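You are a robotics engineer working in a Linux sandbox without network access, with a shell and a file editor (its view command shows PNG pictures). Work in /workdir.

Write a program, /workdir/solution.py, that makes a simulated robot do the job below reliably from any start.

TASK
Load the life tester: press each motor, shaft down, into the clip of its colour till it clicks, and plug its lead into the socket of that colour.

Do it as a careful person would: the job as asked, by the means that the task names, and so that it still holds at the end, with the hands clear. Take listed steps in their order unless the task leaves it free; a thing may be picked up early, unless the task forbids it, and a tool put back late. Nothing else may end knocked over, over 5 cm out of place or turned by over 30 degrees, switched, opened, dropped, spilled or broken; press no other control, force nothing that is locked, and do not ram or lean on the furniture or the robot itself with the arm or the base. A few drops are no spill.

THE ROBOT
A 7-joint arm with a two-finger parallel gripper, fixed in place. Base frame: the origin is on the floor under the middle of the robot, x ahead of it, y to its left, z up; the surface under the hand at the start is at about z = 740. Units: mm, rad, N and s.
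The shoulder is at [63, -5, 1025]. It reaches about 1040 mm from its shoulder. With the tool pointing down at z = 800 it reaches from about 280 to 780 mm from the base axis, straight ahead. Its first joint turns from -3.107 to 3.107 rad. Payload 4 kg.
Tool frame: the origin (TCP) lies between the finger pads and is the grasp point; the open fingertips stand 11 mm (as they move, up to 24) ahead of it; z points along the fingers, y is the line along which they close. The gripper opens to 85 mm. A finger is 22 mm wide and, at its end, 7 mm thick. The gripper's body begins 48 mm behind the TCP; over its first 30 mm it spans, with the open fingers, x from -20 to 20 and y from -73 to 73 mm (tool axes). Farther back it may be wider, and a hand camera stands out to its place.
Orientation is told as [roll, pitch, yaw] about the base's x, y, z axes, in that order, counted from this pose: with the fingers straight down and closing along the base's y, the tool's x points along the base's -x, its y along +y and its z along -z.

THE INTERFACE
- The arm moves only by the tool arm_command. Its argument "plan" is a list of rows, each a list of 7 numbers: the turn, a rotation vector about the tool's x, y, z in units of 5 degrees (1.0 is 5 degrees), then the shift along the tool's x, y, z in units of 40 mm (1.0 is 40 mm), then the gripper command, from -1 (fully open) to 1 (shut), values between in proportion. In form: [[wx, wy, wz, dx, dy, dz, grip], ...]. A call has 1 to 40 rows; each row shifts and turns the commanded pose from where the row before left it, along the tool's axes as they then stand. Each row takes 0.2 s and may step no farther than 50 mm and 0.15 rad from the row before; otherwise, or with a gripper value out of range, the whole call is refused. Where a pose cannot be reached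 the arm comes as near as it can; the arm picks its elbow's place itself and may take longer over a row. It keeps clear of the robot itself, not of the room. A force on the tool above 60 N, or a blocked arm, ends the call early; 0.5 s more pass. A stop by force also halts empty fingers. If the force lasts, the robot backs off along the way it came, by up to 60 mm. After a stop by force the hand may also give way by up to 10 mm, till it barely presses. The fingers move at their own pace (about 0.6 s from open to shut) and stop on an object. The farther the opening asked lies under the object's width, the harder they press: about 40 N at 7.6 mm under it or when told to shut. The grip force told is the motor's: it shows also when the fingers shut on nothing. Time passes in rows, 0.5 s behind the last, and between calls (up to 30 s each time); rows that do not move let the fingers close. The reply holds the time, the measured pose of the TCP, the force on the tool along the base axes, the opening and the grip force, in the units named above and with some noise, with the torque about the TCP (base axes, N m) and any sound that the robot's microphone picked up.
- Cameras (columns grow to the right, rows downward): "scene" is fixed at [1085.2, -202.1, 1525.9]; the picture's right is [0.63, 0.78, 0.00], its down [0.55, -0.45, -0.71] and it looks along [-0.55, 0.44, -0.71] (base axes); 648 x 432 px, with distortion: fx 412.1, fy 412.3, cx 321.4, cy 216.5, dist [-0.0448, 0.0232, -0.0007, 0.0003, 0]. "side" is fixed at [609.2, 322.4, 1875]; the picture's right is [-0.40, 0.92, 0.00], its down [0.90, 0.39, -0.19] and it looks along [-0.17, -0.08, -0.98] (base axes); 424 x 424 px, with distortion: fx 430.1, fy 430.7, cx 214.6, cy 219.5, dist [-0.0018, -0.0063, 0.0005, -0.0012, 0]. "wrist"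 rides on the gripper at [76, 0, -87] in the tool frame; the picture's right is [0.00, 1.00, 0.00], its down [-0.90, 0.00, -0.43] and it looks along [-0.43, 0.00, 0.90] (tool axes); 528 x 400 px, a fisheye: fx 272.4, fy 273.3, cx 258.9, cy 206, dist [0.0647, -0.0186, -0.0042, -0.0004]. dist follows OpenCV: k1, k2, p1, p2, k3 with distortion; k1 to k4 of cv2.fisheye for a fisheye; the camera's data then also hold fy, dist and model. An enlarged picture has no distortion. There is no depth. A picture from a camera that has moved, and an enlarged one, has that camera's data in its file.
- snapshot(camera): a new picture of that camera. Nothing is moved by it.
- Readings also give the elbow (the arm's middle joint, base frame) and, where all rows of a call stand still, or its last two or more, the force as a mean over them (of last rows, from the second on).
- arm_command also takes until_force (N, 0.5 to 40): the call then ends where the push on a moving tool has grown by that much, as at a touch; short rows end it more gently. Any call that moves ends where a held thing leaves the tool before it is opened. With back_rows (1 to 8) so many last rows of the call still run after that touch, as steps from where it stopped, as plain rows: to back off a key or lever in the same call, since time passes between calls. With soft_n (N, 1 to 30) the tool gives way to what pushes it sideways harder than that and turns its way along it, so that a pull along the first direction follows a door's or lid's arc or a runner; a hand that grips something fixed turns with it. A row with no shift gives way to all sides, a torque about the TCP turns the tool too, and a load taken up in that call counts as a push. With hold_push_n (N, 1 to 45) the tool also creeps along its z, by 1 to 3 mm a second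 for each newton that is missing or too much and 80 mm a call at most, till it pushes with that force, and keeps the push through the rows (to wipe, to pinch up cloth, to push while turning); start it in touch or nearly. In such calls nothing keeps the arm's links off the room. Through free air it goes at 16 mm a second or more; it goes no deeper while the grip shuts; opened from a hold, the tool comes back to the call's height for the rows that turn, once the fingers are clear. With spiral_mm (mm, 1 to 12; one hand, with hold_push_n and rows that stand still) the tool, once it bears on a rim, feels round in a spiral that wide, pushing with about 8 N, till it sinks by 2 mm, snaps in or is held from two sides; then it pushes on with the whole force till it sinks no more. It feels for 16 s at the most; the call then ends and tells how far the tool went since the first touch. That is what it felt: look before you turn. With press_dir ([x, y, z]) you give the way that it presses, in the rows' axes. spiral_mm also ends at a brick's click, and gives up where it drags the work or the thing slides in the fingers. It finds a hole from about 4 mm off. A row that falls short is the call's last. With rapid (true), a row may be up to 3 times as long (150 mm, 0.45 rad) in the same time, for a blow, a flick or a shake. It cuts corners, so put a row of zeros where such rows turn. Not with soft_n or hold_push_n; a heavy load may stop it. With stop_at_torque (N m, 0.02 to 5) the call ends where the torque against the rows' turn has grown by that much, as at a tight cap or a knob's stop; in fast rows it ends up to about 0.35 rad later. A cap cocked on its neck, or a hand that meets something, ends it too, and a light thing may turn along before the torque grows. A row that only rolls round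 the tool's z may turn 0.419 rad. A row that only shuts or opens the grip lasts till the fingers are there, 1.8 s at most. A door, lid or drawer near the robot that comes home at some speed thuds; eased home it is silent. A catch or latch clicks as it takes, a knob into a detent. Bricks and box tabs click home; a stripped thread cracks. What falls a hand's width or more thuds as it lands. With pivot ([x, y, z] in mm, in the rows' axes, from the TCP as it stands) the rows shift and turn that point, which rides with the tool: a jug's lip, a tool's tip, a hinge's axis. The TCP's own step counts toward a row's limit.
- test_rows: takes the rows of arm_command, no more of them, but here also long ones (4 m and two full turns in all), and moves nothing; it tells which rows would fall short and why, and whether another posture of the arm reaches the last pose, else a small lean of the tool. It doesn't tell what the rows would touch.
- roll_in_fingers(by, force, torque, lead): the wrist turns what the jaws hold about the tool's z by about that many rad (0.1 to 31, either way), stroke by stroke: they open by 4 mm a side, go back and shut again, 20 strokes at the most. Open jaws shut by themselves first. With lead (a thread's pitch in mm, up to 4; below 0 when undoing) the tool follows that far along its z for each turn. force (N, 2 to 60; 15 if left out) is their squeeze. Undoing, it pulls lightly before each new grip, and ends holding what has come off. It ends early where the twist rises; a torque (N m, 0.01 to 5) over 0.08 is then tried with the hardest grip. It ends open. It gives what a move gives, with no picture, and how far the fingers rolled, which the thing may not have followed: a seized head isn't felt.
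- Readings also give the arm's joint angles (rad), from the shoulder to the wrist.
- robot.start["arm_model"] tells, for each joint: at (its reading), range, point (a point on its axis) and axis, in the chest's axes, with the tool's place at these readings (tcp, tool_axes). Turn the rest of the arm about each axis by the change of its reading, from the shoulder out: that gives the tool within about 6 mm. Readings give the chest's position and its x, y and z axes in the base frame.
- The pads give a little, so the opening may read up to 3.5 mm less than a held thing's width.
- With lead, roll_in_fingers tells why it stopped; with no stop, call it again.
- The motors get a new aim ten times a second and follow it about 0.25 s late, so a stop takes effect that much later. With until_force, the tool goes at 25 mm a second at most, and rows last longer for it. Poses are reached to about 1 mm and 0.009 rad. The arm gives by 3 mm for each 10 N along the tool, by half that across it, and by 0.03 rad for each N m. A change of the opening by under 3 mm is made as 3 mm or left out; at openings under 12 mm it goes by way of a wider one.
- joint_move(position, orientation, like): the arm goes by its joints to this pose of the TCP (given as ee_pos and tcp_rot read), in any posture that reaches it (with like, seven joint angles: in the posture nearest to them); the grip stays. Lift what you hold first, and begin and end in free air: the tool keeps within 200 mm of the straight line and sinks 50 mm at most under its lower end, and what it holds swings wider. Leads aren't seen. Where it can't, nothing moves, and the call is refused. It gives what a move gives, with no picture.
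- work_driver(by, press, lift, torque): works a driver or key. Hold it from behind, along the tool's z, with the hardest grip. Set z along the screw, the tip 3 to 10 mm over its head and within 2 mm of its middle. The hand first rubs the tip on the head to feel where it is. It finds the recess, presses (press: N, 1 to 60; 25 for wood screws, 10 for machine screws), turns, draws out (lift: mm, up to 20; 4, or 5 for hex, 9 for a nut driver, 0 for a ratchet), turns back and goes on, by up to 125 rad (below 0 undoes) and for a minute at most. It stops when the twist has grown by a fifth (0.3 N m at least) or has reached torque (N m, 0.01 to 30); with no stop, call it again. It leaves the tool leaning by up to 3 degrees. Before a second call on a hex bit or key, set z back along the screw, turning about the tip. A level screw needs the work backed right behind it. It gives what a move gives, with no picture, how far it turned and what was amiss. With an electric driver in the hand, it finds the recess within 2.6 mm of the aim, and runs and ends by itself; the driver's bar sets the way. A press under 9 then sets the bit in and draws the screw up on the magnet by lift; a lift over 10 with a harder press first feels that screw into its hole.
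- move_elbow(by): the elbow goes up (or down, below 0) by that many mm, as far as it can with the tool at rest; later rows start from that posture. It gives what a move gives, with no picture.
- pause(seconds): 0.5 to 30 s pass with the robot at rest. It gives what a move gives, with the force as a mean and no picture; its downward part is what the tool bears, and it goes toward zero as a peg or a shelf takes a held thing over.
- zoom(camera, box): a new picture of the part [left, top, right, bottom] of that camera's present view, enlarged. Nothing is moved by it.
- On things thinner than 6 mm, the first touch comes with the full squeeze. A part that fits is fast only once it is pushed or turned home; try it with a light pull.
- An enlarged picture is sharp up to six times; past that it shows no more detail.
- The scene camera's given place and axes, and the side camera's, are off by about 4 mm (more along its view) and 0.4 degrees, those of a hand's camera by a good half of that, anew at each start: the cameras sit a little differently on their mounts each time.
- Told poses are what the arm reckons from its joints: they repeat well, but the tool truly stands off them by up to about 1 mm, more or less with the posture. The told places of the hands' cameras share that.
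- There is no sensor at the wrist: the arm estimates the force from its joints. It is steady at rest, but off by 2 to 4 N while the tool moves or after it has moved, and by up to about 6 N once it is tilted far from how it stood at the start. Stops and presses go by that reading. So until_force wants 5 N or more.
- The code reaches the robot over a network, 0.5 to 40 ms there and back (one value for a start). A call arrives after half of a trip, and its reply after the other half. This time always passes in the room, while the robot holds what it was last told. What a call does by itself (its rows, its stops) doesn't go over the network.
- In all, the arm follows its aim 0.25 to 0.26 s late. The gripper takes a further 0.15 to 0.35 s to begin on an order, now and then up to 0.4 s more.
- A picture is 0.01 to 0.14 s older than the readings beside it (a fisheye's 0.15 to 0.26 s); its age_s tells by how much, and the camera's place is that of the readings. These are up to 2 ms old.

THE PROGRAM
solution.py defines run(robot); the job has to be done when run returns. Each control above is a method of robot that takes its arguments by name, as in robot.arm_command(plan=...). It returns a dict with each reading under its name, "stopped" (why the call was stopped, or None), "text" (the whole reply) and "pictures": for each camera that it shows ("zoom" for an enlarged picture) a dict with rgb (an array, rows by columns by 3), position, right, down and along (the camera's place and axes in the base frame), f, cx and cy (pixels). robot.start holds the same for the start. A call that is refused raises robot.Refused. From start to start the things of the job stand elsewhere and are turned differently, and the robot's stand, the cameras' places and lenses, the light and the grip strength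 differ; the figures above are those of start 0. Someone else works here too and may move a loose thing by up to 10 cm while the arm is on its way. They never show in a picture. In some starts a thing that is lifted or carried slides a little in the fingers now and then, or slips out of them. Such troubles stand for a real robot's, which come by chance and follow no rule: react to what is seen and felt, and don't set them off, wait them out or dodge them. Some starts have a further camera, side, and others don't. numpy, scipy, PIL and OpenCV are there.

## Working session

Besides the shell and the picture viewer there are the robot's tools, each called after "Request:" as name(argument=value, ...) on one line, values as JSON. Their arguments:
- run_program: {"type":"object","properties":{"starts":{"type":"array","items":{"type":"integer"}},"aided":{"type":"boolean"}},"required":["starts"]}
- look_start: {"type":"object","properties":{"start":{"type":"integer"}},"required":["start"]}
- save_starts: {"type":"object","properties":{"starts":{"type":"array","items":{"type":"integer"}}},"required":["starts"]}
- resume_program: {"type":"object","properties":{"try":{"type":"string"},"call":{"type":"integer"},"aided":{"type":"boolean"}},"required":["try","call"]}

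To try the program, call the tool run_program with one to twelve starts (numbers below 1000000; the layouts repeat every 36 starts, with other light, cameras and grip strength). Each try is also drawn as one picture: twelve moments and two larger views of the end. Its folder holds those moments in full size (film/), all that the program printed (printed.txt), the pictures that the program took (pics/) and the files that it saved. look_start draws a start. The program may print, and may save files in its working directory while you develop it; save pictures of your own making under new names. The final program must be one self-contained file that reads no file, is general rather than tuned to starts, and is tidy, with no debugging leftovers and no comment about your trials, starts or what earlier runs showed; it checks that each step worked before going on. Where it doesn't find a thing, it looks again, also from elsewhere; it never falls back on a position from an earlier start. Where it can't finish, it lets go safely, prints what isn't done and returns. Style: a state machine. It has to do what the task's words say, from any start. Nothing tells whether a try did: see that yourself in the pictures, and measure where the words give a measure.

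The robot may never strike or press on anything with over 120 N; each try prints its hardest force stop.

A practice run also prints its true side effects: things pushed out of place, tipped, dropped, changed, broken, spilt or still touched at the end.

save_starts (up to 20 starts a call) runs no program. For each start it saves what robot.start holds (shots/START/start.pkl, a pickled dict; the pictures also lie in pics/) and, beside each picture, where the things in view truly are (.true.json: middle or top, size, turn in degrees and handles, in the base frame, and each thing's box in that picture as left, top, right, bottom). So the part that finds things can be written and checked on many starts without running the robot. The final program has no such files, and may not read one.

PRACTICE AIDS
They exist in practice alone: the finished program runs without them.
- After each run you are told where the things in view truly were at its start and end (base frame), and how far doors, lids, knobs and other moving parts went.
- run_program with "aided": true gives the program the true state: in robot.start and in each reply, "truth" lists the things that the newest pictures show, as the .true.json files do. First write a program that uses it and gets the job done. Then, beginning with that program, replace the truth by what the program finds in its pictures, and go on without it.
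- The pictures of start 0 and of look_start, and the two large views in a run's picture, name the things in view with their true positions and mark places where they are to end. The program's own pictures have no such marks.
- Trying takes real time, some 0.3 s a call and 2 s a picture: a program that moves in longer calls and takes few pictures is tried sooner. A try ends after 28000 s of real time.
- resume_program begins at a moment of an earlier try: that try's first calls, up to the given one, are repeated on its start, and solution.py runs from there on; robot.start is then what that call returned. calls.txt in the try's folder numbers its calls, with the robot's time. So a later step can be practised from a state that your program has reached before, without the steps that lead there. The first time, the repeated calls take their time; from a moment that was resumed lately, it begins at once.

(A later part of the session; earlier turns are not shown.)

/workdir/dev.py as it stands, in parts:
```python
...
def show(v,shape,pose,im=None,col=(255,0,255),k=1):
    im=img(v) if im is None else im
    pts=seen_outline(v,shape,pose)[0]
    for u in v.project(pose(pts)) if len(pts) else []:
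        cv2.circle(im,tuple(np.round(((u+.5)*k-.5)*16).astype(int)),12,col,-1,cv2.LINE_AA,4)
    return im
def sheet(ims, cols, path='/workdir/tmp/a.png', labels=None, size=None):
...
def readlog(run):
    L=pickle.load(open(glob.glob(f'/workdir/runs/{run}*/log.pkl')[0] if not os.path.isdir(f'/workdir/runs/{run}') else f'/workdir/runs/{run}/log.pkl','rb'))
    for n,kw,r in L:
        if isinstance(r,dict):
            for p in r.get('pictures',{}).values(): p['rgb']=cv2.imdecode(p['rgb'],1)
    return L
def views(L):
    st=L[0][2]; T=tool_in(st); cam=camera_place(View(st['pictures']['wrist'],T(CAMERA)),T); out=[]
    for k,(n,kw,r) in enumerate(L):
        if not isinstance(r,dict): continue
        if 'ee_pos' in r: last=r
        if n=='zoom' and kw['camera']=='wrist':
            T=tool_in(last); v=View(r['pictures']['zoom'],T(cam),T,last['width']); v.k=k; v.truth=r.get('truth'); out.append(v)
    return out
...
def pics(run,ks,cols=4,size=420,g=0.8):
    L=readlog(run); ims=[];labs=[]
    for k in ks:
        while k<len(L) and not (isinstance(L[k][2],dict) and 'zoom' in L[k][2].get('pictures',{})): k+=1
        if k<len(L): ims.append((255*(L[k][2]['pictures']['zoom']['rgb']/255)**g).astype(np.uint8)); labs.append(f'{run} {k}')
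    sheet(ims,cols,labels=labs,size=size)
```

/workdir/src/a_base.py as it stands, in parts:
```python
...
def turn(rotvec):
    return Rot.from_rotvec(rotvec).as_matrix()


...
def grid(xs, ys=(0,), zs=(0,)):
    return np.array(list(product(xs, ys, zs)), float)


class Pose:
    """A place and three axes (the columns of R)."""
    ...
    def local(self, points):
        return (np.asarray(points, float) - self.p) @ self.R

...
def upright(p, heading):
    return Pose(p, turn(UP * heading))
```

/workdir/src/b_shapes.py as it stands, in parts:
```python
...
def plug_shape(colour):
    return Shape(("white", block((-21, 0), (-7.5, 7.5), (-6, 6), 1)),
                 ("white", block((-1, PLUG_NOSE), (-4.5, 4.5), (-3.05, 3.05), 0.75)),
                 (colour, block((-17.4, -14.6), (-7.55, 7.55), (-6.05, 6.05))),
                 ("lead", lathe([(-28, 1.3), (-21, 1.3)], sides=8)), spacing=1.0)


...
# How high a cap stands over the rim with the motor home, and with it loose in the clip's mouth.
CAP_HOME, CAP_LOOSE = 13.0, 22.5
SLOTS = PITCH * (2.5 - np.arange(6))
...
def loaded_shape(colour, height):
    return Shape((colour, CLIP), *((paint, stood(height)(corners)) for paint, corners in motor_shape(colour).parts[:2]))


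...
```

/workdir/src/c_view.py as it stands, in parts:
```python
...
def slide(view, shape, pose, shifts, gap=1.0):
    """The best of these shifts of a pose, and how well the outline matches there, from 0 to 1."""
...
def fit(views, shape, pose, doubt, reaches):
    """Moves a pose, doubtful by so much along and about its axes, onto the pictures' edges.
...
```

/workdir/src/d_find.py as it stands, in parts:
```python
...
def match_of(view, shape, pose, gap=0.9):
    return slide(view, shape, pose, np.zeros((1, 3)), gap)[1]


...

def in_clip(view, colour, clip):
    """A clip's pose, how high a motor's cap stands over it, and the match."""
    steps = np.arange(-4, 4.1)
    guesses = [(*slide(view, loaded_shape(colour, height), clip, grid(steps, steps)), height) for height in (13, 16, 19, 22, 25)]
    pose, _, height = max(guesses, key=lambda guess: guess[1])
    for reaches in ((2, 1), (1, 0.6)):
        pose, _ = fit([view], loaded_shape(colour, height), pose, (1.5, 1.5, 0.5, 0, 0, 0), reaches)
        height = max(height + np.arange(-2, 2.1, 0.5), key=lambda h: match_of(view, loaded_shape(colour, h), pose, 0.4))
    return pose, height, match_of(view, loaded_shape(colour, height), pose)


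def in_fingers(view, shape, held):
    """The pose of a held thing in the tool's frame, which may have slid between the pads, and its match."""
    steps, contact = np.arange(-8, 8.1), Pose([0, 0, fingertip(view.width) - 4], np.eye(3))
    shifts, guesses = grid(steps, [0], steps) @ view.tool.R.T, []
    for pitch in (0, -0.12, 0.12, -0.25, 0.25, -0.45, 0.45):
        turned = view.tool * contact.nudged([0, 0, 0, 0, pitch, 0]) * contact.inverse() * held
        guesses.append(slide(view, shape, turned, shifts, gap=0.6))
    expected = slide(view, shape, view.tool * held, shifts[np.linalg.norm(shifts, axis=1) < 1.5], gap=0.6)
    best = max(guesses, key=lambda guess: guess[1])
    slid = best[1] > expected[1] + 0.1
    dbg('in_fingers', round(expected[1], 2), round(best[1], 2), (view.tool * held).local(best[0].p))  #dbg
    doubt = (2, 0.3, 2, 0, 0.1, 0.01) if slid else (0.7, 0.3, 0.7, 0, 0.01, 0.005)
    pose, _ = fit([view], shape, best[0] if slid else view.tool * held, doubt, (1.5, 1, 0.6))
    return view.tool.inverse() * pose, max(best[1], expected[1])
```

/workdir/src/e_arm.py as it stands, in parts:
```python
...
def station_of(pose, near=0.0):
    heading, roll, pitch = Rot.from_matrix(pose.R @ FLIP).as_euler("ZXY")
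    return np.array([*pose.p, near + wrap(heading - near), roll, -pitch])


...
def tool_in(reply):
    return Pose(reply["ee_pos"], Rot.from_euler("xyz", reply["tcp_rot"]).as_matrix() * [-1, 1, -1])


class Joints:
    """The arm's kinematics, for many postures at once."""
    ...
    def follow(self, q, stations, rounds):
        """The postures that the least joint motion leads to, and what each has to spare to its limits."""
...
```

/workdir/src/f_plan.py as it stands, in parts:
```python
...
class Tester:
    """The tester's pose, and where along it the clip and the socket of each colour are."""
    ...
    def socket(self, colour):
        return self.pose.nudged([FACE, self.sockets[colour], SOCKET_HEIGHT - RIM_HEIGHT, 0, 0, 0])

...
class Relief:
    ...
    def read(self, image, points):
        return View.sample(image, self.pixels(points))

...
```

Request:
run_program(starts=[1], aided=true)

```text
start 1: the program ran to its end; ended at 1211 s after 581 calls; force stops 0; side effects: none; picture: runs/019_start1/film.png
truly, at the start (base frame, mm): motor lead middle [480.0, 229.0, 747.0]; red test motor middle [472.0, 119.0, 752.0], turned -130.0 degrees; red-banded plug middle [554.0, 310.0, 746.0], turned -94.0 degrees; motor lead middle [673.0, -249.0, 748.0]; yellow test motor middle [743.0, -227.0, 752.0], turned -20.0 degrees; yellow-banded plug middle [707.0, -240.0, 746.0], turned -119.0 degrees; motor lead middle [518.0, 264.0, 744.0]; green test motor middle [465.0, 261.0, 752.0], turned -6.0 degrees; green-banded plug middle [636.0, 268.0, 746.0], turned -84.0 degrees; motor lead middle [519.0, -362.0, 743.0]; blue test motor middle [463.0, -353.0, 752.0], turned 18.0 degrees; blue-banded plug middle [637.0, -364.0, 746.0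], turned -67.0 degrees; motor lead middle [513.0, 395.0, 746.0]; orange test motor middle [455.0, 390.0, 752.0], turned 97.0 degrees; orange-banded plug middle [637.0, 388.0, 746.0], turned -87.0 degrees; motor lead middle [513.0, -297.0, 749.0]
truly, at the end (base frame, mm): motor lead middle [559.0, 181.0, 795.0]; red test motor middle [600.0, 155.0, 810.0], turned -38.0 degrees; red-banded plug middle [553.0, 155.0, 767.0], turned 90.0 degrees; motor lead middle [557.0, 70.0, 803.0]; yellow test motor middle [600.0, 93.0, 810.0], turned 8.0 degrees; yellow-banded plug middle [553.0, 93.0, 767.0], turned -90.0 degrees; motor lead middle [558.0, 49.0, 791.0]; green test motor middle [600.0, 31.0, 810.0], turned -26.0 degrees; green-banded plug middle [553.0, 31.0, 767.0], turned -90.0 degrees; motor lead middle [573.0, -62.0, 795.0]; blue test motor middle [600.0, -31.0, 810.0], turned 111.0 degrees; blue-banded plug middle [553.0, -31.0, 767.0], turned 90.0 degrees; motor lead middle [569.0, -127.0, 805.0]; orange test motor middle [600.0, -93.0, 810.0], turned -171.0 degrees; orange-banded plug middle [553.0, -93.0, 767.0], turned 91.0 degrees; motor lead middle [580.0, -177.0, 794.0]
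calls 582 setbacks ['green dropped 38.4', 'blue plug on edge 27.2', 'blue plug on edge 27.2', 'orange plug on edge 27.2', 'orange plug on edge 27.2', 'orange plug on edge 27.2']
```

```bash
cd /workdir; grep -v '^\[.*\] >' runs/019_start1/log.txt | sed 's/; the commanded pose now lies on the row.*//; s/stopped in row/stop/; s/the force on the tool changed by as much as was asked/F/; s/array//g' | cut -c1-150
```

```text
[9] tester [(([600.4,  -0.2, 810.7]), -0.0011, 1.0), (([599.4,   0.9, 810.4]), -0.002, 1.0)]
[12] sockets [0 1 2 3 4 5] [0.5 0.7 0.7 0.8 0.8 0.7]
[30] motor red [466.  122.6 752.3] (([456.8, 130. , 752.7]), 0.69)
[30] plan red 7 1.3 [38.  16.   8.8  0.   0.   0.7] turn -1.1 lean 1.3
[33] hover [-0.6  0.6 -0.1] 752.6 pitch -0.01 roll -0.0 0.66
[35] down [ 0.2 -0.3 -0.3] [-0.8  0.6  0.7]
[36] width 24.4
[41] in_fingers 0.41 0.41 [ 0.3 -0.  -6.4]
[41] stand [ 0.  -0.4 -0.9] 0.003 clip [-0.2  0.4  1.2] 0.98
[44]   sunk [-0.1 -0.1 -7.8] [ 0.6 -0.4  5.3]
[44]   sunk [-0.1 -0.1 -7.8] [ 0.6 -0.4  5.3]
[50] in clip [-0.6 -0.2  3. ] 16.0 0.68 twist 1.3 (0, 0, 0.0)
[53] width 24.4 [-0.9 -0.4  1.1]
[57] width 24.8 [0.1 0.3 0.7]
[59]   ! heard: snap
[59]   push [603.2 156.3 837. ] [-0.5 -3.8 27.1] ['snap']
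[59]   push [603.2 156.3 837. ] [-0.5 -3.8 27.1] ['snap']
[62]   eased [603.3 156.3 836.9] [ 7.  -1.3  5.2] ['snap']
[62] pressed -7.1 ['snap']
[64] truth [([600.0, 155.0, 810.0], -38.0)]
[68] plug red (([-129.4,  -23.4,  -64.3]), 1.63, -0.01) 0.91
[68] plan red 6 0.5 [27.  -5.   3.2  3.1  0.   0. ] turn 1.5 lean -0.0
[71] hover [-0.3  0.7 -0.1] 746.1 pitch 0.0 roll 0.0 0.79
[73] down [ 0.  -0.3 -0.2] [-0.5 -0.4 -0.5]
[74] width 14.8
[78] in_fingers 0.4 0.42 [ 6.   0.  -6.1]
[78] insert [ 0.   0.3 -0.2] 0.001 socket [-0.3 -0.2 -0.3] 0.99
[81]   ! stop 10: F
[81]   entered [2.8 0.2 0.3] [-0.8 -0.2  0.4]
[82]   ! heard: snap | stop 14: F
[82]   push [546.2 155.3 788.2] [-0.9  0.6 -0.3] ['snap']
[82]   push [546.2 155.3 788.2] [-0.9  0.6 -0.3] ['snap']
[82]   eased [546.2 155.3 788.2] [-0.9  0.6 -0.3] ['snap']
[82]   entered [ 9.1  0.3 -0.8] [-0.9  0.6 -0.3]
[84] truth [([553.0, 155.0, 767.0], 90.0)] ['snap']
[88] motor yellow [ 740.5 -233.8  752.3] (([ 736.5, -244.9,  752.8]), 0.67)
[88] plan yellow 8 1.7 [38.  33.   6.   3.1  0.2  0. ] turn 0.3 lean 1.52
[91] hover [ 0.6 -0.4  0.4] 753.2 pitch 0.01 roll 0.0 0.77
[93] down [-0.3  0.1 -0. ] [-0.3 -0.5  1.3]
[94] width 24.8
[104] motor yellow [ 531.  -267.7  752.3] (([ 530.1, -280.6,  752.6]), 0.67)
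[104] plan yellow 7 2.2 [38.  16.   8.8  0.   0.   0.6] turn 0.6 lean -1.05
[107] hover [-0.3 -1.1  1.4] 753.9 pitch 0.01 roll 0.0 0.74
[109] down [-0.9 -0.3  0.3] [ 0.7 -0.2  0.6]
[110] width 24.8
[115] in_fingers 0.46 0.49 [-0.2  0.   2.2]
[115] stand [-0.2 -0.   0.1] -0.002 clip [-0.  -0.2  1.2] 1.0
[118]   sunk [-0.   0.5 -7.5] [-1.7  0.3  5.3]
[118]   sunk [-0.   0.5 -7.5] [-1.7  0.3  5.3]
[124] in clip [-0.1 -0.6  0.5] 19.5 0.65 twist -1.55 (0, 0, 0.0)
[127] width 24.8 [-0.5 -0.8  0.5]
[131] width 24.8 [-0.8 -0.6  0.4]
[133]   ! heard: snap
[133]   push [601.4  92.3 835. ] [-6.7 -2.7 31. ] ['snap']
[133]   push [601.4  92.3 835. ] [-6.7 -2.7 31. ] ['snap']
[136]   eased [601.4  92.2 835. ] [ 2.5 -1.3  4.6] ['snap']
[136] pressed -10.1 ['snap']
[138] truth [([600.0, 93.0, 810.0], 8.0)]
[142] plug yellow (([-126.8,   -2.6,  -64.4]), -1.19, -0.02) 0.92
[142] plan yellow 6 1.3 [27.  -5.   3.2  3.1  0.   0. ] turn -2.0 lean 0.0
[145] hover [ 1.4 -0.7  0.7] 746.7 pitch -0.0 roll -0.01 0.8
[147] down [ 0.3 -0.6 -0.3] [ 0.  -0.1  0.4]
[148] width 14.8
[152] in_fingers 0.48 0.51 [-6.1 -0.   9. ]
[152] insert [-0.9  0.2 -0.5] 0.003 socket [-0.5 -0.1 -0.5] 0.98
[155]   ! stop 9: F
[155]   entered [2.5 0.1 0.1] [-0.9 -0.4  0.1]
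[156]   ! heard: snap | stop 13: F
[156]   push [546.2  93.4 787.8] [-4.5  0.   1.9] ['snap']
[156]   push [546.2  93.4 787.8] [-4.5  0.   1.9] ['snap']
[156]   eased [546.2  93.4 787.8] [-4.5  0.   1.9] ['snap']
[156]   entered [ 9.5  0.2 -1.2] [-4.5  0.   1.9]
[158] truth [([553.0, 93.0, 767.0], -90.0)] ['snap']
[162] motor green [461.6 253.8 752.3] (([460.1, 242.3, 752.9]), 0.72)
[162] plan green 7 1.5 [38.  16.   8.8  0.   0.   0.7] turn -3.3 lean 1.3
[165] hover [ 0.6 -0.4 -0.2] 752.7 pitch -0.01 roll 0.0 0.71
[167] down [-0.8  0.1  0.2] [ 0.9 -0.7  1.4]
[168] width 25.2
[170]   ! out of reach, approached as far as the arm can: row 34 (row 34: joint 6, 7 at its end (1 is at the shoulder); short by 4.0 mm and 0.052 rad)
[171]   ! out of reach, approached as far as the arm can: row 2 (row 2: joint 6, 7 at its end (1 is at the shoulder); short by 10.0 mm and 0.0 rad)
[172]   ! out of reach, approached as far as the arm can: row 2 (row 2: joint 6, 7 at its end (1 is at the shoulder); short by 11.0 mm and 0.0 rad)
[173]   ! out of reach, approached as far as the arm can: row 2 (row 2: joint 6, 7 at its end (1 is at the shoulder); short by 11.0 mm and 0.0 rad)
[174]   ! heard: thud
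[175]   ! out of reach, approached as far as the arm can: row 3 (row 3: joint 6, 7 at its end (1 is at the shoulder); short by 12.0 mm and 0.0 rad)
[175] SETBACK green dropped 38.4
[178] motor green [397.1  11.1 752.3] None
[184] motor green [522.8 -60.8 752.3] (([534. , -68.1, 752.8]), 0.68)
[184] plan green 8 1.4 [38.  33.   6.   0.   0.  -0.4] turn -0.6 lean -1.22
[187] hover [ 2.7 -0.2  1.2] 754.0 pitch -0.09 roll -0.0 0.56
[189] down [-0.2 -0.4 -0.4] [-1.   0.3  0.5]
[190] width 24.4
[194]   ! stop 2: F
[195]   ! stop 1: F
[201] motor green [466.6 -28.2 752.3] (([481. , -39.2, 752.6]), 0.61)
[201] plan green 7 1.3 [38.  16.   8.8  0.   0.   0.7] turn 0.1 lean -1.05
[204] hover [ 0.3 -0.9 -0.8] 751.7 pitch -0.0 roll -0.0 0.63
[206] down [-0.2  0.2  0.2] [ 0.8 -1.5  0.7]
[207] width 24.8
[212] in_fingers 0.33 0.37 [ 1.6 -0.   2.7]
[212] stand [1.7 0.1 0.7] -0.004 clip [ 0.2 -0.3  1. ] 0.9
[215]   sunk [-0.1 -0.  -7.5] [-1.7 -0.1  5.8]
[215]   sunk [-0.1 -0.  -7.5] [-1.7 -0.1  5.8]
[221] in clip [-0.4 -0.6  0.9] 19.5 0.64 twist -1.55 (0, 0, 0.0)
[224] width 24.4 [-1.2 -0.6  0. ]
[228] width 25.2 [-0.1 -0.4  1.2]
[230]   ! heard: snap
[230]   push [600.9  30.4 835.2] [-8.4 -3.2 30. ] ['snap']
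[230]   push [600.9  30.4 835.2] [-8.4 -3.2 30. ] ['snap']
[233]   eased [600.9  30.4 835.2] [ 0.8 -2.8  3.2] ['snap']
[233] pressed -10.3 ['snap']
[235] truth [([600.0, 31.0, 810.0], -26.0)]
[239] plug green (([-149.6,  -19.5,  -64. ]), 0.45, 0.04) 0.93
[239] plan green 6 0.8 [27.  -5.   3.2  3.1  0.   0. ] turn 2.7 lean 0.0
[242] hover [ 0.7 -0.5  0.4] 746.8 pitch 0.0 roll 0.05 0.71
[244] down [-0.5 -0.2 -0.1] [-0.8 -0.7  2.2]
[245] width 15.2
[249] in_fingers 0.39 0.45 [-7.8 -0.  -0.7]
[249] insert [0.5 0.2 0. ] -0.003 socket [-0.5 -0.3 -0.4] 0.78
[252]   ! stop 10: F
[252]   entered [ 1.8 -0.4  0.2] [-2.1 -1.  -0.8]
[253]   ! heard: snap | stop 14: F
[253]   push [546.2  30.9 787.7] [-1.7 -0.3  0.4] ['snap']
[253]   push [546.2  30.9 787.7] [-1.7 -0.3  0.4] ['snap']
[253]   eased [546.2  30.9 787.7] [-1.7 -0.3  0.4] ['snap']
[253]   entered [ 9.9  0.1 -1. ] [-1.7 -0.3  0.4]
[255] truth [([553.0, 31.0, 767.0], -90.0)] ['snap']
[259] motor blue [ 460.3 -345.7  752.3] (([ 456.3, -334.4,  752.4]), 0.69)
[259] plan blue 7 1.8 [38.  16.   8.8  0.   0.   0.6] turn -0.8 lean 1.05
[262] hover [0.1 0.1 1.1] 753.6 pitch 0.01 roll -0.0 0.71
[264] down [-0.1  0.3  0.4] [-1.3  1.5  0.5]
[265] width 24.4
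[270] in_fingers 0.5 0.51 [-0.2 -0.   2.2]
[270] stand [-0.2 -0.1  0.1] -0.006 clip [-0.1  0.2  1.4] 0.98
[273]   sunk [-0.2 -0.8 -7.6] [-0.6 -1.5  6.8]
[273]   sunk [-0.2 -0.8 -7.6] [-0.6 -1.5  6.8]
[279] in clip [-0.2 -0.2  1.5] 19.0 0.62 twist 1.55 (0, 0, 0.0)
[282] width 24.8 [-0.2 -1.2 -0.3]
[286] width 24.8 [ 0.1 -1.1 -0.9]
[288]   ! heard: snap
[288]   push [602.2 -30.  835.1] [-7.9  0.1 30.3] ['snap']
[288]   push [602.2 -30.  835.1] [-7.9  0.1 30.3] ['snap']
[291]   eased [602.1 -30.1 835.1] [1.3 0.2 3.6] ['snap']
[291] pressed -10.4 ['snap']
[293] truth [([600.0, -31.0, 810.0], -15.0)]
[297] plug blue (([-162.4,  -18.5,  -60.9]), 0.44, 1.56) 0.93
[297] plan blue 6 0.8 [27.  -5.   3.2  3.1  0.   0. ] turn 2.7 lean 0.0
[300] hover [-0.9 -1.5 -0.1] 748.0 pitch 0.0 roll -1.56 0.73
[300] SETBACK blue plug on edge 27.2
[304] in clip [-0.5  0.   2.1] 17.0 0.65 twist 2.83 (0, 0, 0.0)
[307] width 24.4 [-2.3 -0.6  0.4]
[311] width 24.4 [-0.7 -1.5 -0.3]
[315] width 24.8 [-0.1  0.   0.2]
[316] pressed 0.3 ['click']
[318] truth [([600.0, -31.0, 810.0], 55.0)]
[322] plug blue (([-161.2,  -18.2,  -62.6]), 0.44, -1.56) 0.8
[322] plan blue 6 0.8 [27.  -5.   3.2  3.1  0.   0. ] turn 2.7 lean 0.0
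[325] hover [ 0.5 -0.1  0.2] 747.8 pitch 0.0 roll -1.56 0.74
[325] SETBACK blue plug on edge 27.2
[329] in clip [-0.5 -0.1  0.1] 18.5 0.64 twist 2.83 (0, 0, 0.0)
[332] width 24.0 [-1.5 -1.7  0.8]
[336] width 24.4 [-0.8 -2.  -0.1]
[340] width 24.8 [-1.9 -1.6  0.1]
[341] pressed -0.1 ['click']
[343] truth [([600.0, -31.0, 810.0], 111.0)]
[347] plug blue (([-163.9,  -31. ,  -63.5]), -0.16, 0.08) 0.95
[347] plan blue 6 1.0 [27.  -5.   3.2  3.1  0.   0. ] turn 3.3 lean 0.0
[350] hover [-1.1  0.3 -0.6] 746.3 pitch 0.0 roll 0.01 0.78
[352] down [-0.3  0.1  0.3] [-0.3 -0.6 -0.3]
[353] width 14.8
[357] in_fingers 0.44 0.49 [-8.  -0.  -0.7]
[357] insert [0.3 0.1 0.1] 0.0 socket [-0.  -0.1 -0.1] 0.99
[360]   ! stop 9: F
[360]   entered [1.8 0.2 0.2] [-1.5 -1.6 -0.4]
[361]   ! heard: snap | stop 14: F
[361]   push [546.5 -30.8 787.9] [-2.1 -0.7 -0.4] ['snap']
[361]   push [546.5 -30.8 787.9] [-2.1 -0.7 -0.4] ['snap']
[361]   eased [546.5 -30.8 787.9] [-2.1 -0.7 -0.4] ['snap']
[361]   entered [ 9.7  0.  -1.5] [-2.1 -0.7 -0.4]
[363] truth [([553.0, -31.0, 767.0], 90.0)] ['snap']
[367] motor orange [448.5 388.9 752.3] (([436.3, 387.1, 752.9]), 0.64)
[367] plan orange 7 1.6 [38.  16.   8.8  0.   0.   0.6] turn -2.2 lean 1.05
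[370] hover [-0.   0.3  0.6] 753.4 pitch 0.01 roll 0.0 0.72
[372] down [0.2 0.1 0. ] [1.  0.6 0.5]
[373]   ! stop 1: the held thing left the tool (=)
[373] width 24.0
[378] in_fingers 0.52 0.52 [-0.3  0.  -1.4]
[378] stand [-0.2 -0.2 -0.9] -0.008 clip [ 0.1 -0.3  1.3] 1.0
[381]   sunk [-0.  -0.9 -7.3] [ 0.4 -0.5  6.1]
[381]   sunk [-0.  -0.9 -7.3] [ 0.4 -0.5  6.1]
[387] in clip [ 0.3 -0.3 -1.3] 23.0 0.53 twist 1.55 (0, 0, 0.0)
[390] width 24.8 [ 0.5 -1.1  1.2]
[394] width 24.8 [-0.7 -0.9 -0.5]
[396]   ! heard: snap
[396]   push [601.9 -92.  835.5] [-8.1  3.7 32. ] ['snap']
[396]   push [601.9 -92.  835.5] [-8.1  3.7 32. ] ['snap']
[399]   eased [601.9 -92.  835.5] [1.5 2.6 4.4] ['snap']
[399] pressed -11.3 ['snap']
[401] truth [([600.0, -93.0, 810.0], -15.0)]
[405] plug orange (([-150.2,    5.3,  -63. ]), 0.71, -1.57) 0.95
[405] plan orange 6 0.7 [27.  -5.   3.2  3.1  0.   0. ] turn 2.4 lean 0.0
[408] hover [-0.2  0.4 -0.6] 747.9 pitch 0.01 roll -1.57 0.75
[408] SETBACK orange plug on edge 27.2
[412] in clip [-0.2 -0.4 -0.3] 20.0 0.7 twist 2.83 (0, 0, 0.0)
[415] width 24.4 [-0.8 -0.3  0.7]
[419] width 24.8 [-0.2  0.8  0.1]
[423] width 24.4 [-0.5 -0.1 -0.1]
[424] pressed 0.2 ['click']
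[426] truth [([600.0, -93.0, 810.0], 57.0)]
[430] plug orange (([-152.7,    3. ,  -62.9]), 0.83, 1.57) 0.94
[430] plan orange 6 0.7 [27.  -5.   3.2  3.1  0.   0. ] turn 2.3 lean 0.0
[433] hover [ 0.5  0.4 -0.1] 748.1 pitch 0.0 roll -1.57 0.75
[433] SETBACK orange plug on edge 27.2
[437] in clip [-0.2 -0.2 -0.4] 20.0 0.75 twist 2.83 (0, 0, 0.0)
[440] width 24.8 [-1.1 -0.9  0.1]
[444] width 24.8 [-0.8 -0.4 -0.5]
[448] width 24.8 [-0.6 -0.7 -0.8]
[449] pressed 0.4 ['click']
[451] truth [([600.0, -93.0, 810.0], 126.0)]
[455] plug orange (([-153.8,    4.1,  -63. ]), 0.83, 1.56) 0.93
[455] plan orange 6 0.7 [27.  -5.   3.2  3.1  0.   0. ] turn 2.3 lean 0.0
[458] hover [ 0.4  0.4 -1.3] 747.9 pitch 0.0 roll -1.57 0.75
[458] SETBACK orange plug on edge 27.2
[462] in clip [-0.1 -0.3  0.6] 18.5 0.73 twist 2.83 (0, 0, 0.0)
[465] width 24.8 [-0.8 -0.   0.4]
[469] width 24.8 [-1.7 -0.1 -0.4]
[470]   ! stop 4: the torque grew by the amount asked (=)
[473] width 24.8 [-0.7 -2.1 -0.3]
[474] pressed 0.6 ['click']
[476] truth [([600.0, -93.0, 810.0], -171.0)]
[480] plug orange (([-170.8,   -9.1,  -64.4]), -0.09, -0.01) 0.92
[480] plan orange 6 1.0 [27.  -5.   3.2  3.1  0.   0. ] turn 3.2 lean 0.0
[483] hover [-0.2  0.1  0.2] 746.3 pitch 0.0 roll 0.01 0.78
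[485] down [-0.7 -0.1  0.5] [-0.6 -0.7 -0.7]
[486] width 14.8
[490] in_fingers 0.44 0.48 [-3.9  0.   8.8]
[490] insert [0.8 0.2 0.3] 0.002 socket [-0.2  0.1 -0.3] 0.83
[493]   ! stop 9: F
[493]   entered [2.2 0.1 0.4] [-2.8 -1.2 -1. ]
[494]   ! heard: snap
[494]   push [546.7 -93.1 788.1] [-32.7  -0.3  11.9] ['snap']
[494]   push [546.7 -93.1 788.1] [-32.7  -0.3  11.9] ['snap']
[498]   eased [545.4 -92.7 787.6] [-4.1  0.2 -2.4] ['snap']
[498]   entered [ 9.6  0.  -0.9] [-4.1  0.2 -2.4]
[500] truth [([553.0, -93.0, 767.0], 90.0)] ['snap']
[504] motor black [ 448.7 -306.   752.3] (([ 436.8, -308.6,  752.5]), 0.62)
[504] plan black 7 1.8 [38.  16.   8.8  0.   0.   0.6] turn -2.3 lean 1.05
[507] hover [ 0.6 -0.6  0.4] 752.9 pitch 0.0 roll 0.0 0.63
[509] down [ 0.2 -0.4 -0.2] [ 1.   1.3 -0.4]
[510] width 24.8
[515] in_fingers 0.34 0.37 [ 1.7  0.  -7.8]
[515] stand [-0.7 -0.3  0.3] -0.002 clip [0.  0.2 1.3] 0.9
[518]   sunk [-0.1 -0.3 -7.4] [ 1.4 -1.2  4.1]
[518]   sunk [-0.1 -0.3 -7.4] [ 1.4 -1.2  4.1]
[524] in clip [-0.1 -0.2  0.9] 19.0 0.48 twist 1.55 (0, 0, 0.0)
[527] width 24.8 [-0.3 -0.7  0.1]
[531] width 25.2 [-0.7 -1.6 -0.7]
[533]   ! stop 14: F
[533]   push [ 600.4 -154.9  838. ] [-0.8 -0.3  3.9] []
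[537]   ! heard: snap
[537]   push [ 600.3 -154.4  837. ] [-5.4  2.  19.1] ['snap']
[540]   eased [ 600.3 -154.4  836.9] [-0.4  0.5  2.9] ['snap']
[540] pressed -8.1 ['snap']
[542] truth []
[546] plug black (([-159.1,   -4.9,  -64.7]), -0.26, 0.02) 0.82
[546] plan black 6 0.9 [27.  -5.   3.2  3.1  0.   0. ] turn -2.9 lean 0.0
[549] hover [-0.6  0.2  0.4] 746.3 pitch 0.16 roll 0.0 0.75
[551] down [ 0.   0.4 -0.2] [0.1 0.  0.1]
[552] width 14.8
[556] in_fingers 0.44 0.47 [-5.8  0.  -3.9]
[556] insert [ 0.1  0.3 -0. ] 0.001 socket [-0.  -0.2 -0. ] 0.8
[559]   ! stop 9: F
[559]   entered [ 3.2 -0.2  0.2] [-1.4  0.3  0. ]
[560]   ! heard: snap | stop 14: F
[560]   push [ 546.5 -155.2  788. ] [-0.1 -0.9 -1. ] ['snap']
[560]   push [ 546.5 -155.2  788. ] [-0.1 -0.9 -1. ] ['snap']
[560]   eased [ 546.5 -155.2  788. ] [-0.1 -0.9 -1. ] ['snap']
[560]   entered [ 9.7 -0.2 -1.2] [-0.1 -0.9 -1. ]
[562] truth [] ['snap']
```

View /workdir/runs/019_start1/film.png

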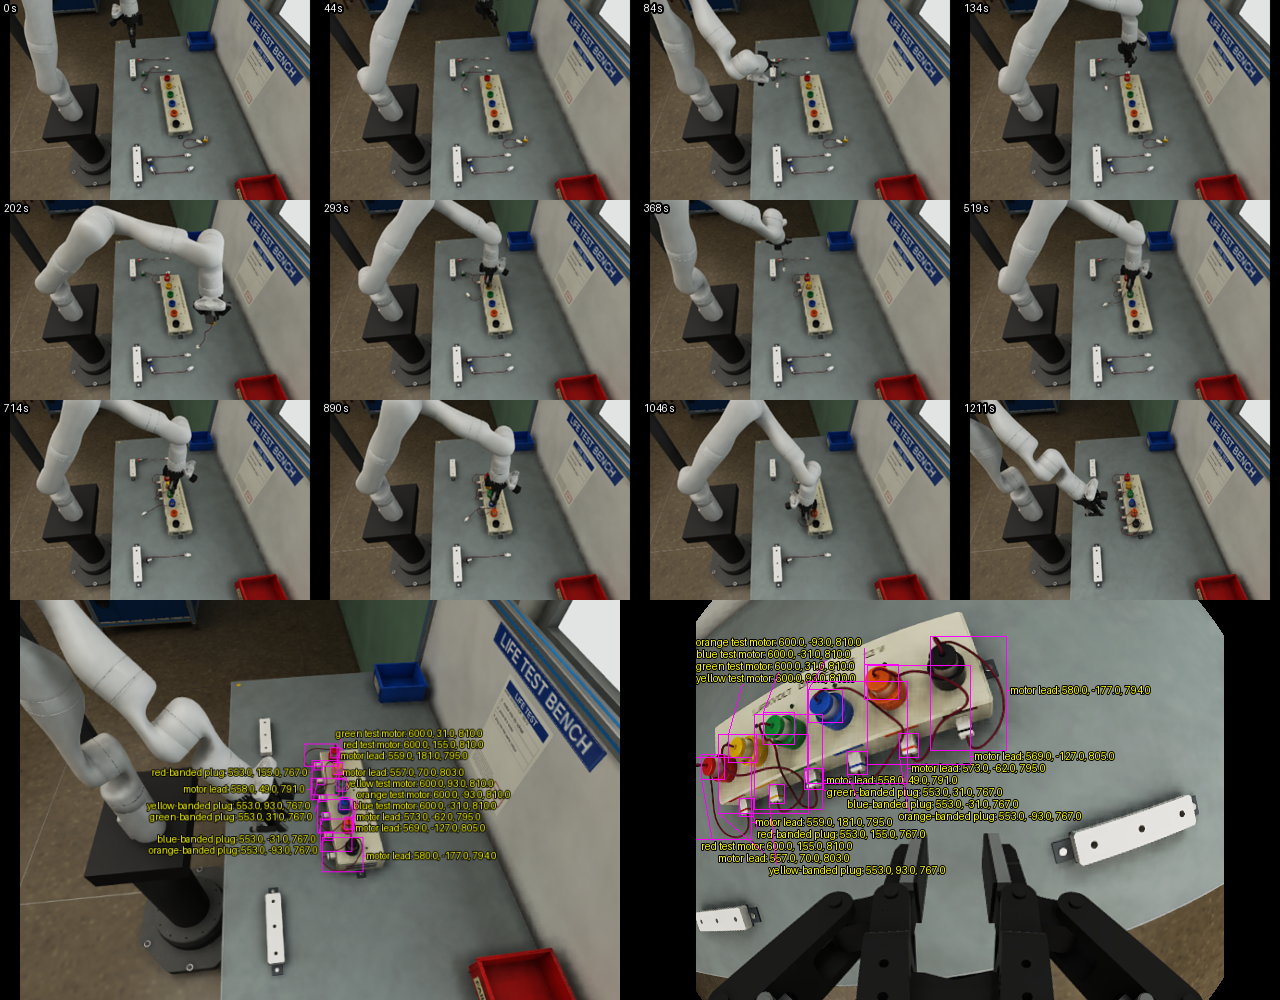

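```bash
cd /workdir
python - <<'E'
exec(open('/workdir/dev.py').read())
L=readlog('019_start1')
from collections import defaultdict
T=defaultdict(float);N=Counter();t0=0
for k,(n,kw,r) in enumerate(L[1:],1):
    if isinstance(r,dict) and 'time' in r:
        key=n+('/F' if 'until_force' in kw else '')+('/1' if len(kw.get('plan',[0,0]))==1 else '')
        T[key]+=r['time']-t0;N[key]+=1;t0=r['time']
    else: N[n]+=1
for k in N: print(k,N[k],round(T[k]))
for k in (30,31,32,33,34,35,36,37,38,39,40,41,42,43,44,45,46,47,48,49,50): print(k,L[k][0][:5],len(L[k][1].get('plan',[])),L[k][1].get('until_force'),L[k][2].get('time'),end=' | ')
print()
J=Joints(L[0][2]); print(J.low,J.high)
for k in (163,164,168,169,170,171):
    r=L[k][2]; print(k,np.array(r['joint angles']),station_of(tool_in(r)))
# my prediction
q=np.array(L[169][2]['joint angles'])[None]; a=station_of(tool_in(L[169][2])); P=tool_in(L[169][2])
for i,row in enumerate(L[170][1]['plan']):
    P=P*Pose(np.array(row[3:6])*40,turn(np.array(row[:3])*np.radians(5)))
    q,sp=J.follow(q,station_of(P)[None],4)
    if i%4==1: print(i,q[0],sp)
print(len(L[170][1]['plan']))
print(L[170][2]['text'][:700])
E
```

```text
joint_move 68 323
arm_command/1 121 126
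zoom 80 0
arm_command 193 344
arm_command/F 110 403
arm_command/F/1 9 16
30 zoom 0 None None | 31 joint 0 None 63.3 | 32 arm_c 6 None 65.0 | 33 zoom 0 None None | 34 arm_c 2 None 66.0 | 35 arm_c 2 8 67.8 | 36 arm_c 1 None 69.0 | 37 arm_c 6 10 79.0 | 38 arm_c 24 None 84.3 | 39 arm_c 4 None 85.6 | 40 arm_c 8 10 95.2 | 41 zoom 0 None None | 42 arm_c 2 None 96.2 | 43 arm_c 2 10 97.6 | 44 arm_c 10 8 100.1 | 45 arm_c 1 None 101.6 | 46 arm_c 4 None 102.9 | 47 arm_c 2 10 105.8 | 48 joint 0 None 110.1 | 49 arm_c 4 None 111.4 | 50 zoom 0 None None | 
[-3.05 -2.2  -3.05  0.03 -3.05 -2.04 -3.05] [3.05 2.2  3.05 2.53 3.05 2.04 3.05]
163 [-0.38  0.47 -0.62  1.97 -0.71  0.68  1.83] [459.2  236.7  956.3    1.45   0.     0.73]
164 [-0.41  0.89 -0.72  2.08 -0.81  0.24  2.18] [459.2  236.4  808.5    1.45   0.     0.73]
168 [-0.44  1.04 -0.77  2.08 -0.78  0.12  2.24] [459.2  237.   767.2    1.45   0.     0.74]
169 [-0.38  0.37 -0.61  1.9  -0.68  0.82  1.72] [ 459.    236.6  1003.9     1.45    0.      0.72]
170 [-0.81  1.87 -2.92  2.05  1.12  2.05  3.06] [395.6   -7.2  995.    -1.89   0.    -0.83]
171 [-0.81  1.89 -2.91  2.07  1.13  2.05  3.06] [394.2   -5.5  986.7   -1.89   0.    -0.83]
1 [-0.32  0.41 -0.57  1.78 -0.5   0.98  1.7 ] [0.75]
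5 [-0.22  0.45 -0.56  1.6  -0.22  1.21  1.77] [0.83]
9 [-0.16  0.44 -0.58  1.55 -0.    1.31  1.94] [0.73]
13 [-0.16  0.36 -0.64  1.65  0.16  1.25  2.18] [0.79]
17 [-0.27  0.22 -0.71  1.84  0.23  1.06  2.51] [0.54]
21 [-0.54  0.02 -0.75  2.05  0.01  0.78  3.05] [-3.69]
25 [-0.25 -0.08 -0.11  2.23 -0.52  0.67  3.05] [-34.67]
29 [-0.09  0.03  0.48  2.28 -0.92  0.97  3.05] [-65.08]
33 [-0.82  0.38 -0.09  2.04 -0.81  1.34  3.05] [-77.79]
37 [-1.27  1.68 -2.32  2.01  0.95  1.51  3.05] [-17.31]
38
time: 376.2
ee_pos: [395.6, -7.2, 995.0]
tcp_rot: [-0.002, -0.826, 1.253]
ft_force: [1.9, -1.1, -0.2]
moment: [0.19, 0.3, 0.55]
width: 24.8
grip_force: 37.7
joint angles: [-0.81, 1.873, -2.92, 2.054, 1.121, 2.051, 3.061]
elbow: [325.0, -303.0, 901.0]
out of reach, approached as far as the arm can: row 34 (row 34: joint 6, 7 at its end (1 is at the shoulder); short by 4.0 mm and 0.052 rad)
joints allow a turn about the tool's z of: [6.283, 0.0]
chest position: [0.1, -0.1, 1024.9]
chest axes: [[1.0, 0.0, 0.0], [0.0, 1.0, 0.0], [0.0, 0.0, 1.0]]
```

```bash
cd /workdir && python - <<'E'
exec(open('/workdir/dev.py').read())
pics('019_start1',[41,212,515,50,78,249,556,304,566,572,575,581],cols=4,size=400,g=0.7)
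E
```

```text
(no output)
```

View /workdir/tmp/a.png

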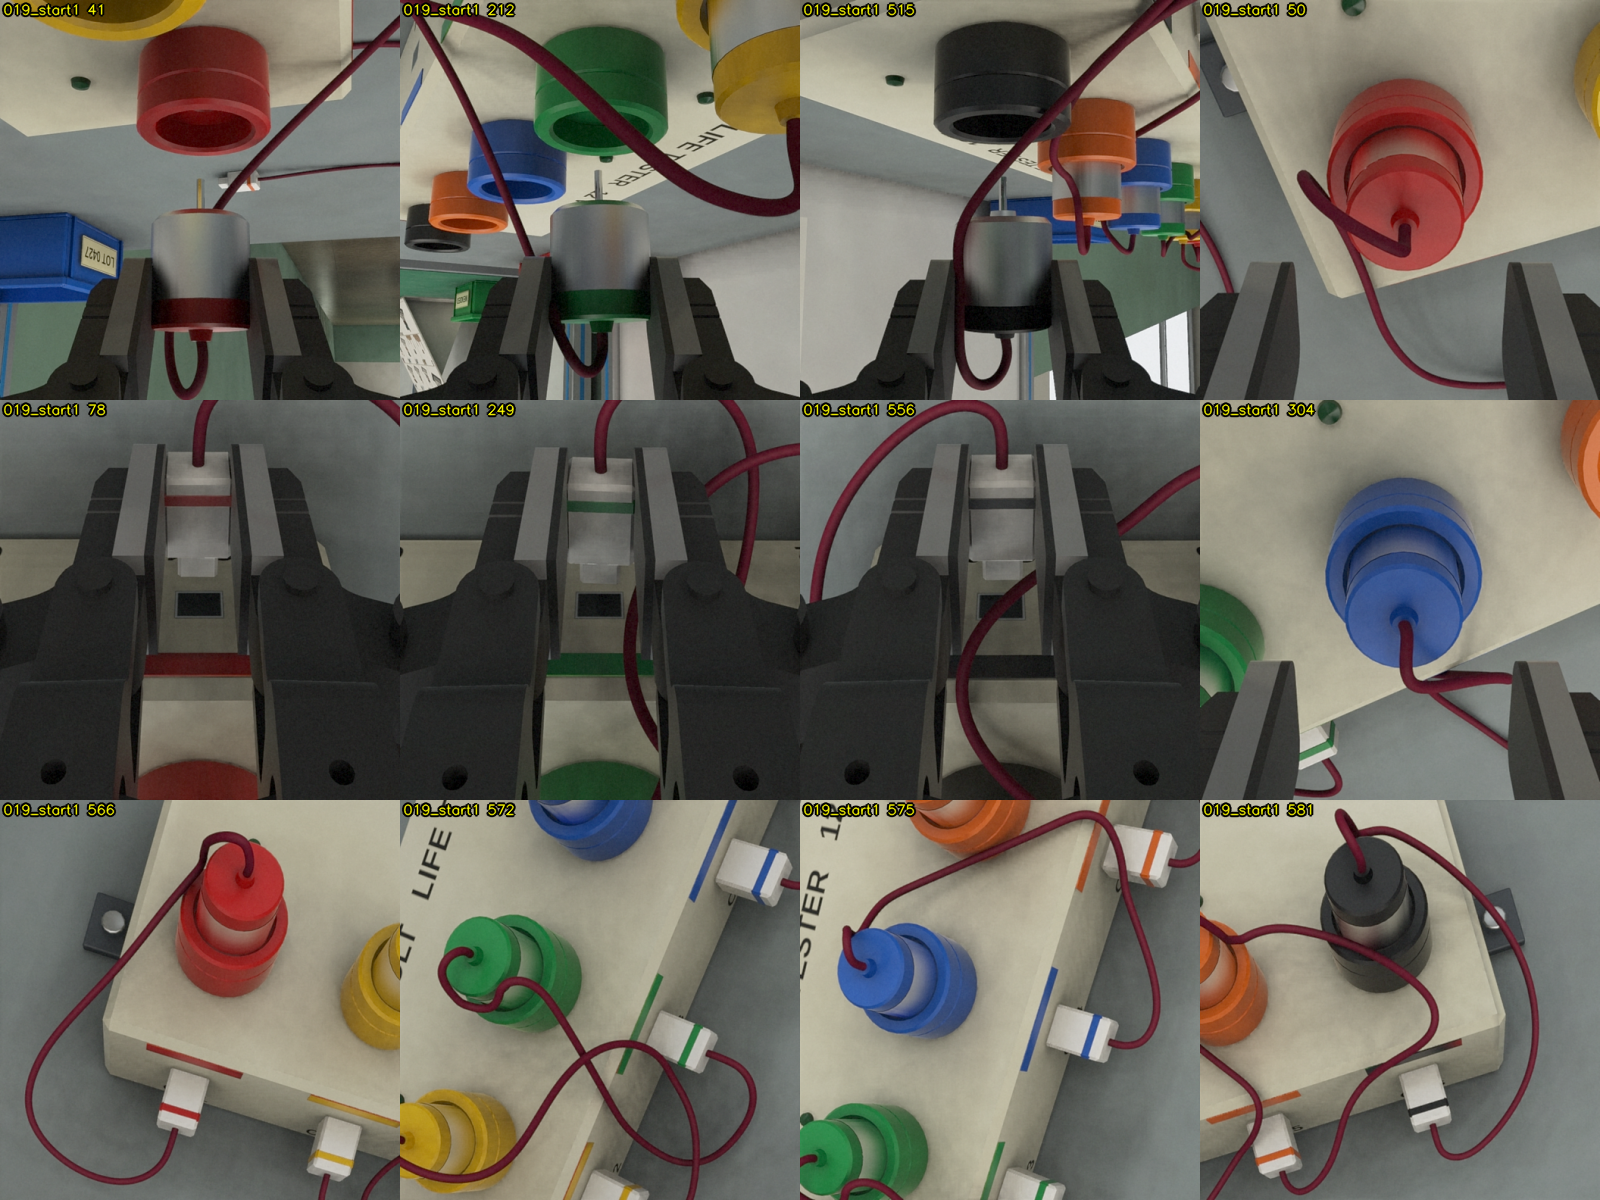

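```bash
cd /workdir && python - <<'E'
def sub(f,a,b):
    s=open(f).read(); assert a in s,(f,a); open(f,'w').write(s.replace(a,b,1))
def between(f,a,b,new):
    s=open(f).read(); i=s.index(a); j=s.index(b,i) if b else len(s); open(f,'w').write(s[:i]+new+s[j:])
sub('src/b_shapes.py','CAP_HOME, CAP_LOOSE = 13.0, 22.5','CAP_HOME, CAP_LOOSE = 13.0, 20.0')
f='src/d_find.py'
between(f,'def in_clip(','def in_fingers(','''def align(view, shape, pose):
    """A part of the tester close to where it is expected, and the share of its outline that is seen there."""
    steps = np.arange(-4, 4.1)
    return fit([view], shape, slide(view, shape, pose, grid(steps, steps))[0], (1.5, 1.5, 0.5, 0, 0, 0), (2, 1, 0.7))


def cap_height(view, colour, clip):
    """How high a motor's cap stands over its clip in a slanting view, and the match."""
    clip, _ = align(view, clip_shape(colour), clip)
    cap, match = slide(view, cap_shape(colour), clip, grid([0], [0], np.arange(10, 24, 0.25)), gap=0.5)
    return cap.p[2] - clip.p[2], match


def plug_gap(view, colour, socket):
    """How far a plug stands out of its socket, and the match."""
    plug, match = slide(view, plug_shape(colour), socket, grid(np.arange(-9, 4, 0.25), (-1, 0, 1)) @ socket.R.T, gap=0.5)
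    return -socket.local(plug.p)[0], match


''')
E
cat > t12.py <<'E'
exec(open('/workdir/dev.py').read())
L=readlog('019_start1'); V={v.k:v for v in views(L)}
order=['red','yellow','green','blue','orange','black']
T=Tester(upright([599.9,0.35,810.5],-0.0015),dict(zip(order,SLOTS)),dict(zip(order,SLOTS)))
ims=[]
for k,c in zip(range(566,582,3),order):
    v=V[k]; clip=T.clip(c)
    res=[]
    for h in (12,13,14,15,16):
        p,sh=align(v,loaded_shape(c,h),clip); res.append((round(sh,2),round(match_of(v,loaded_shape(c,h),p,0.4),2)))
    p,sh=align(v,loaded_shape(c,13),clip)
    so=Pose(T.socket(c).p+p.p-clip.p,clip.R)
    print(c,res,clip.local(p.p),plug_gap(v,c,so))
    im=show(v,loaded_shape(c,13),p); ims.append(show(v,plug_shape(c),so,im))
sheet(ims,3)
E
python t12.py
```

```text
red [(0.32, 0.31), (0.34, 0.32), (0.36, 0.38), (0.44, 0.45), (0.5, 0.49)] [ 2.44 -0.98  0.3 ] (np.float64(3.250000000000009), 0.501745879650116)
yellow [(0.55, 0.27), (0.55, 0.26), (0.53, 0.26), (0.46, 0.19), (0.57, 0.27)] [-1.15 -0.41  0.4 ] (np.float64(-0.24999999999996572), 0.3358701765537262)
green [(0.3, 0.35), (0.34, 0.36), (0.4, 0.4), (0.44, 0.43), (0.53, 0.45)] [ 2.66 -0.3   0.3 ] (np.float64(3.4999999999999747), 0.34524208307266235)
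blue [(0.3, 0.35), (0.33, 0.41), (0.44, 0.47), (0.53, 0.51), (0.6, 0.53)] [2.6  0.07 0.35] (np.float64(3.250000000000009), 0.38223516941070557)
orange [(0.48, 0.35), (0.46, 0.34), (0.47, 0.35), (0.5, 0.38), (0.51, 0.28)] [-0.65  0.1   0.15] (np.float64(0.5000000000000451), 0.3267573416233063)
black [(0.28, 0.35), (0.33, 0.38), (0.37, 0.42), (0.43, 0.45), (0.52, 0.45)] [ 2.54 -0.71  0.24] (np.float64(3.250000000000009), 0.4451937675476074)
```

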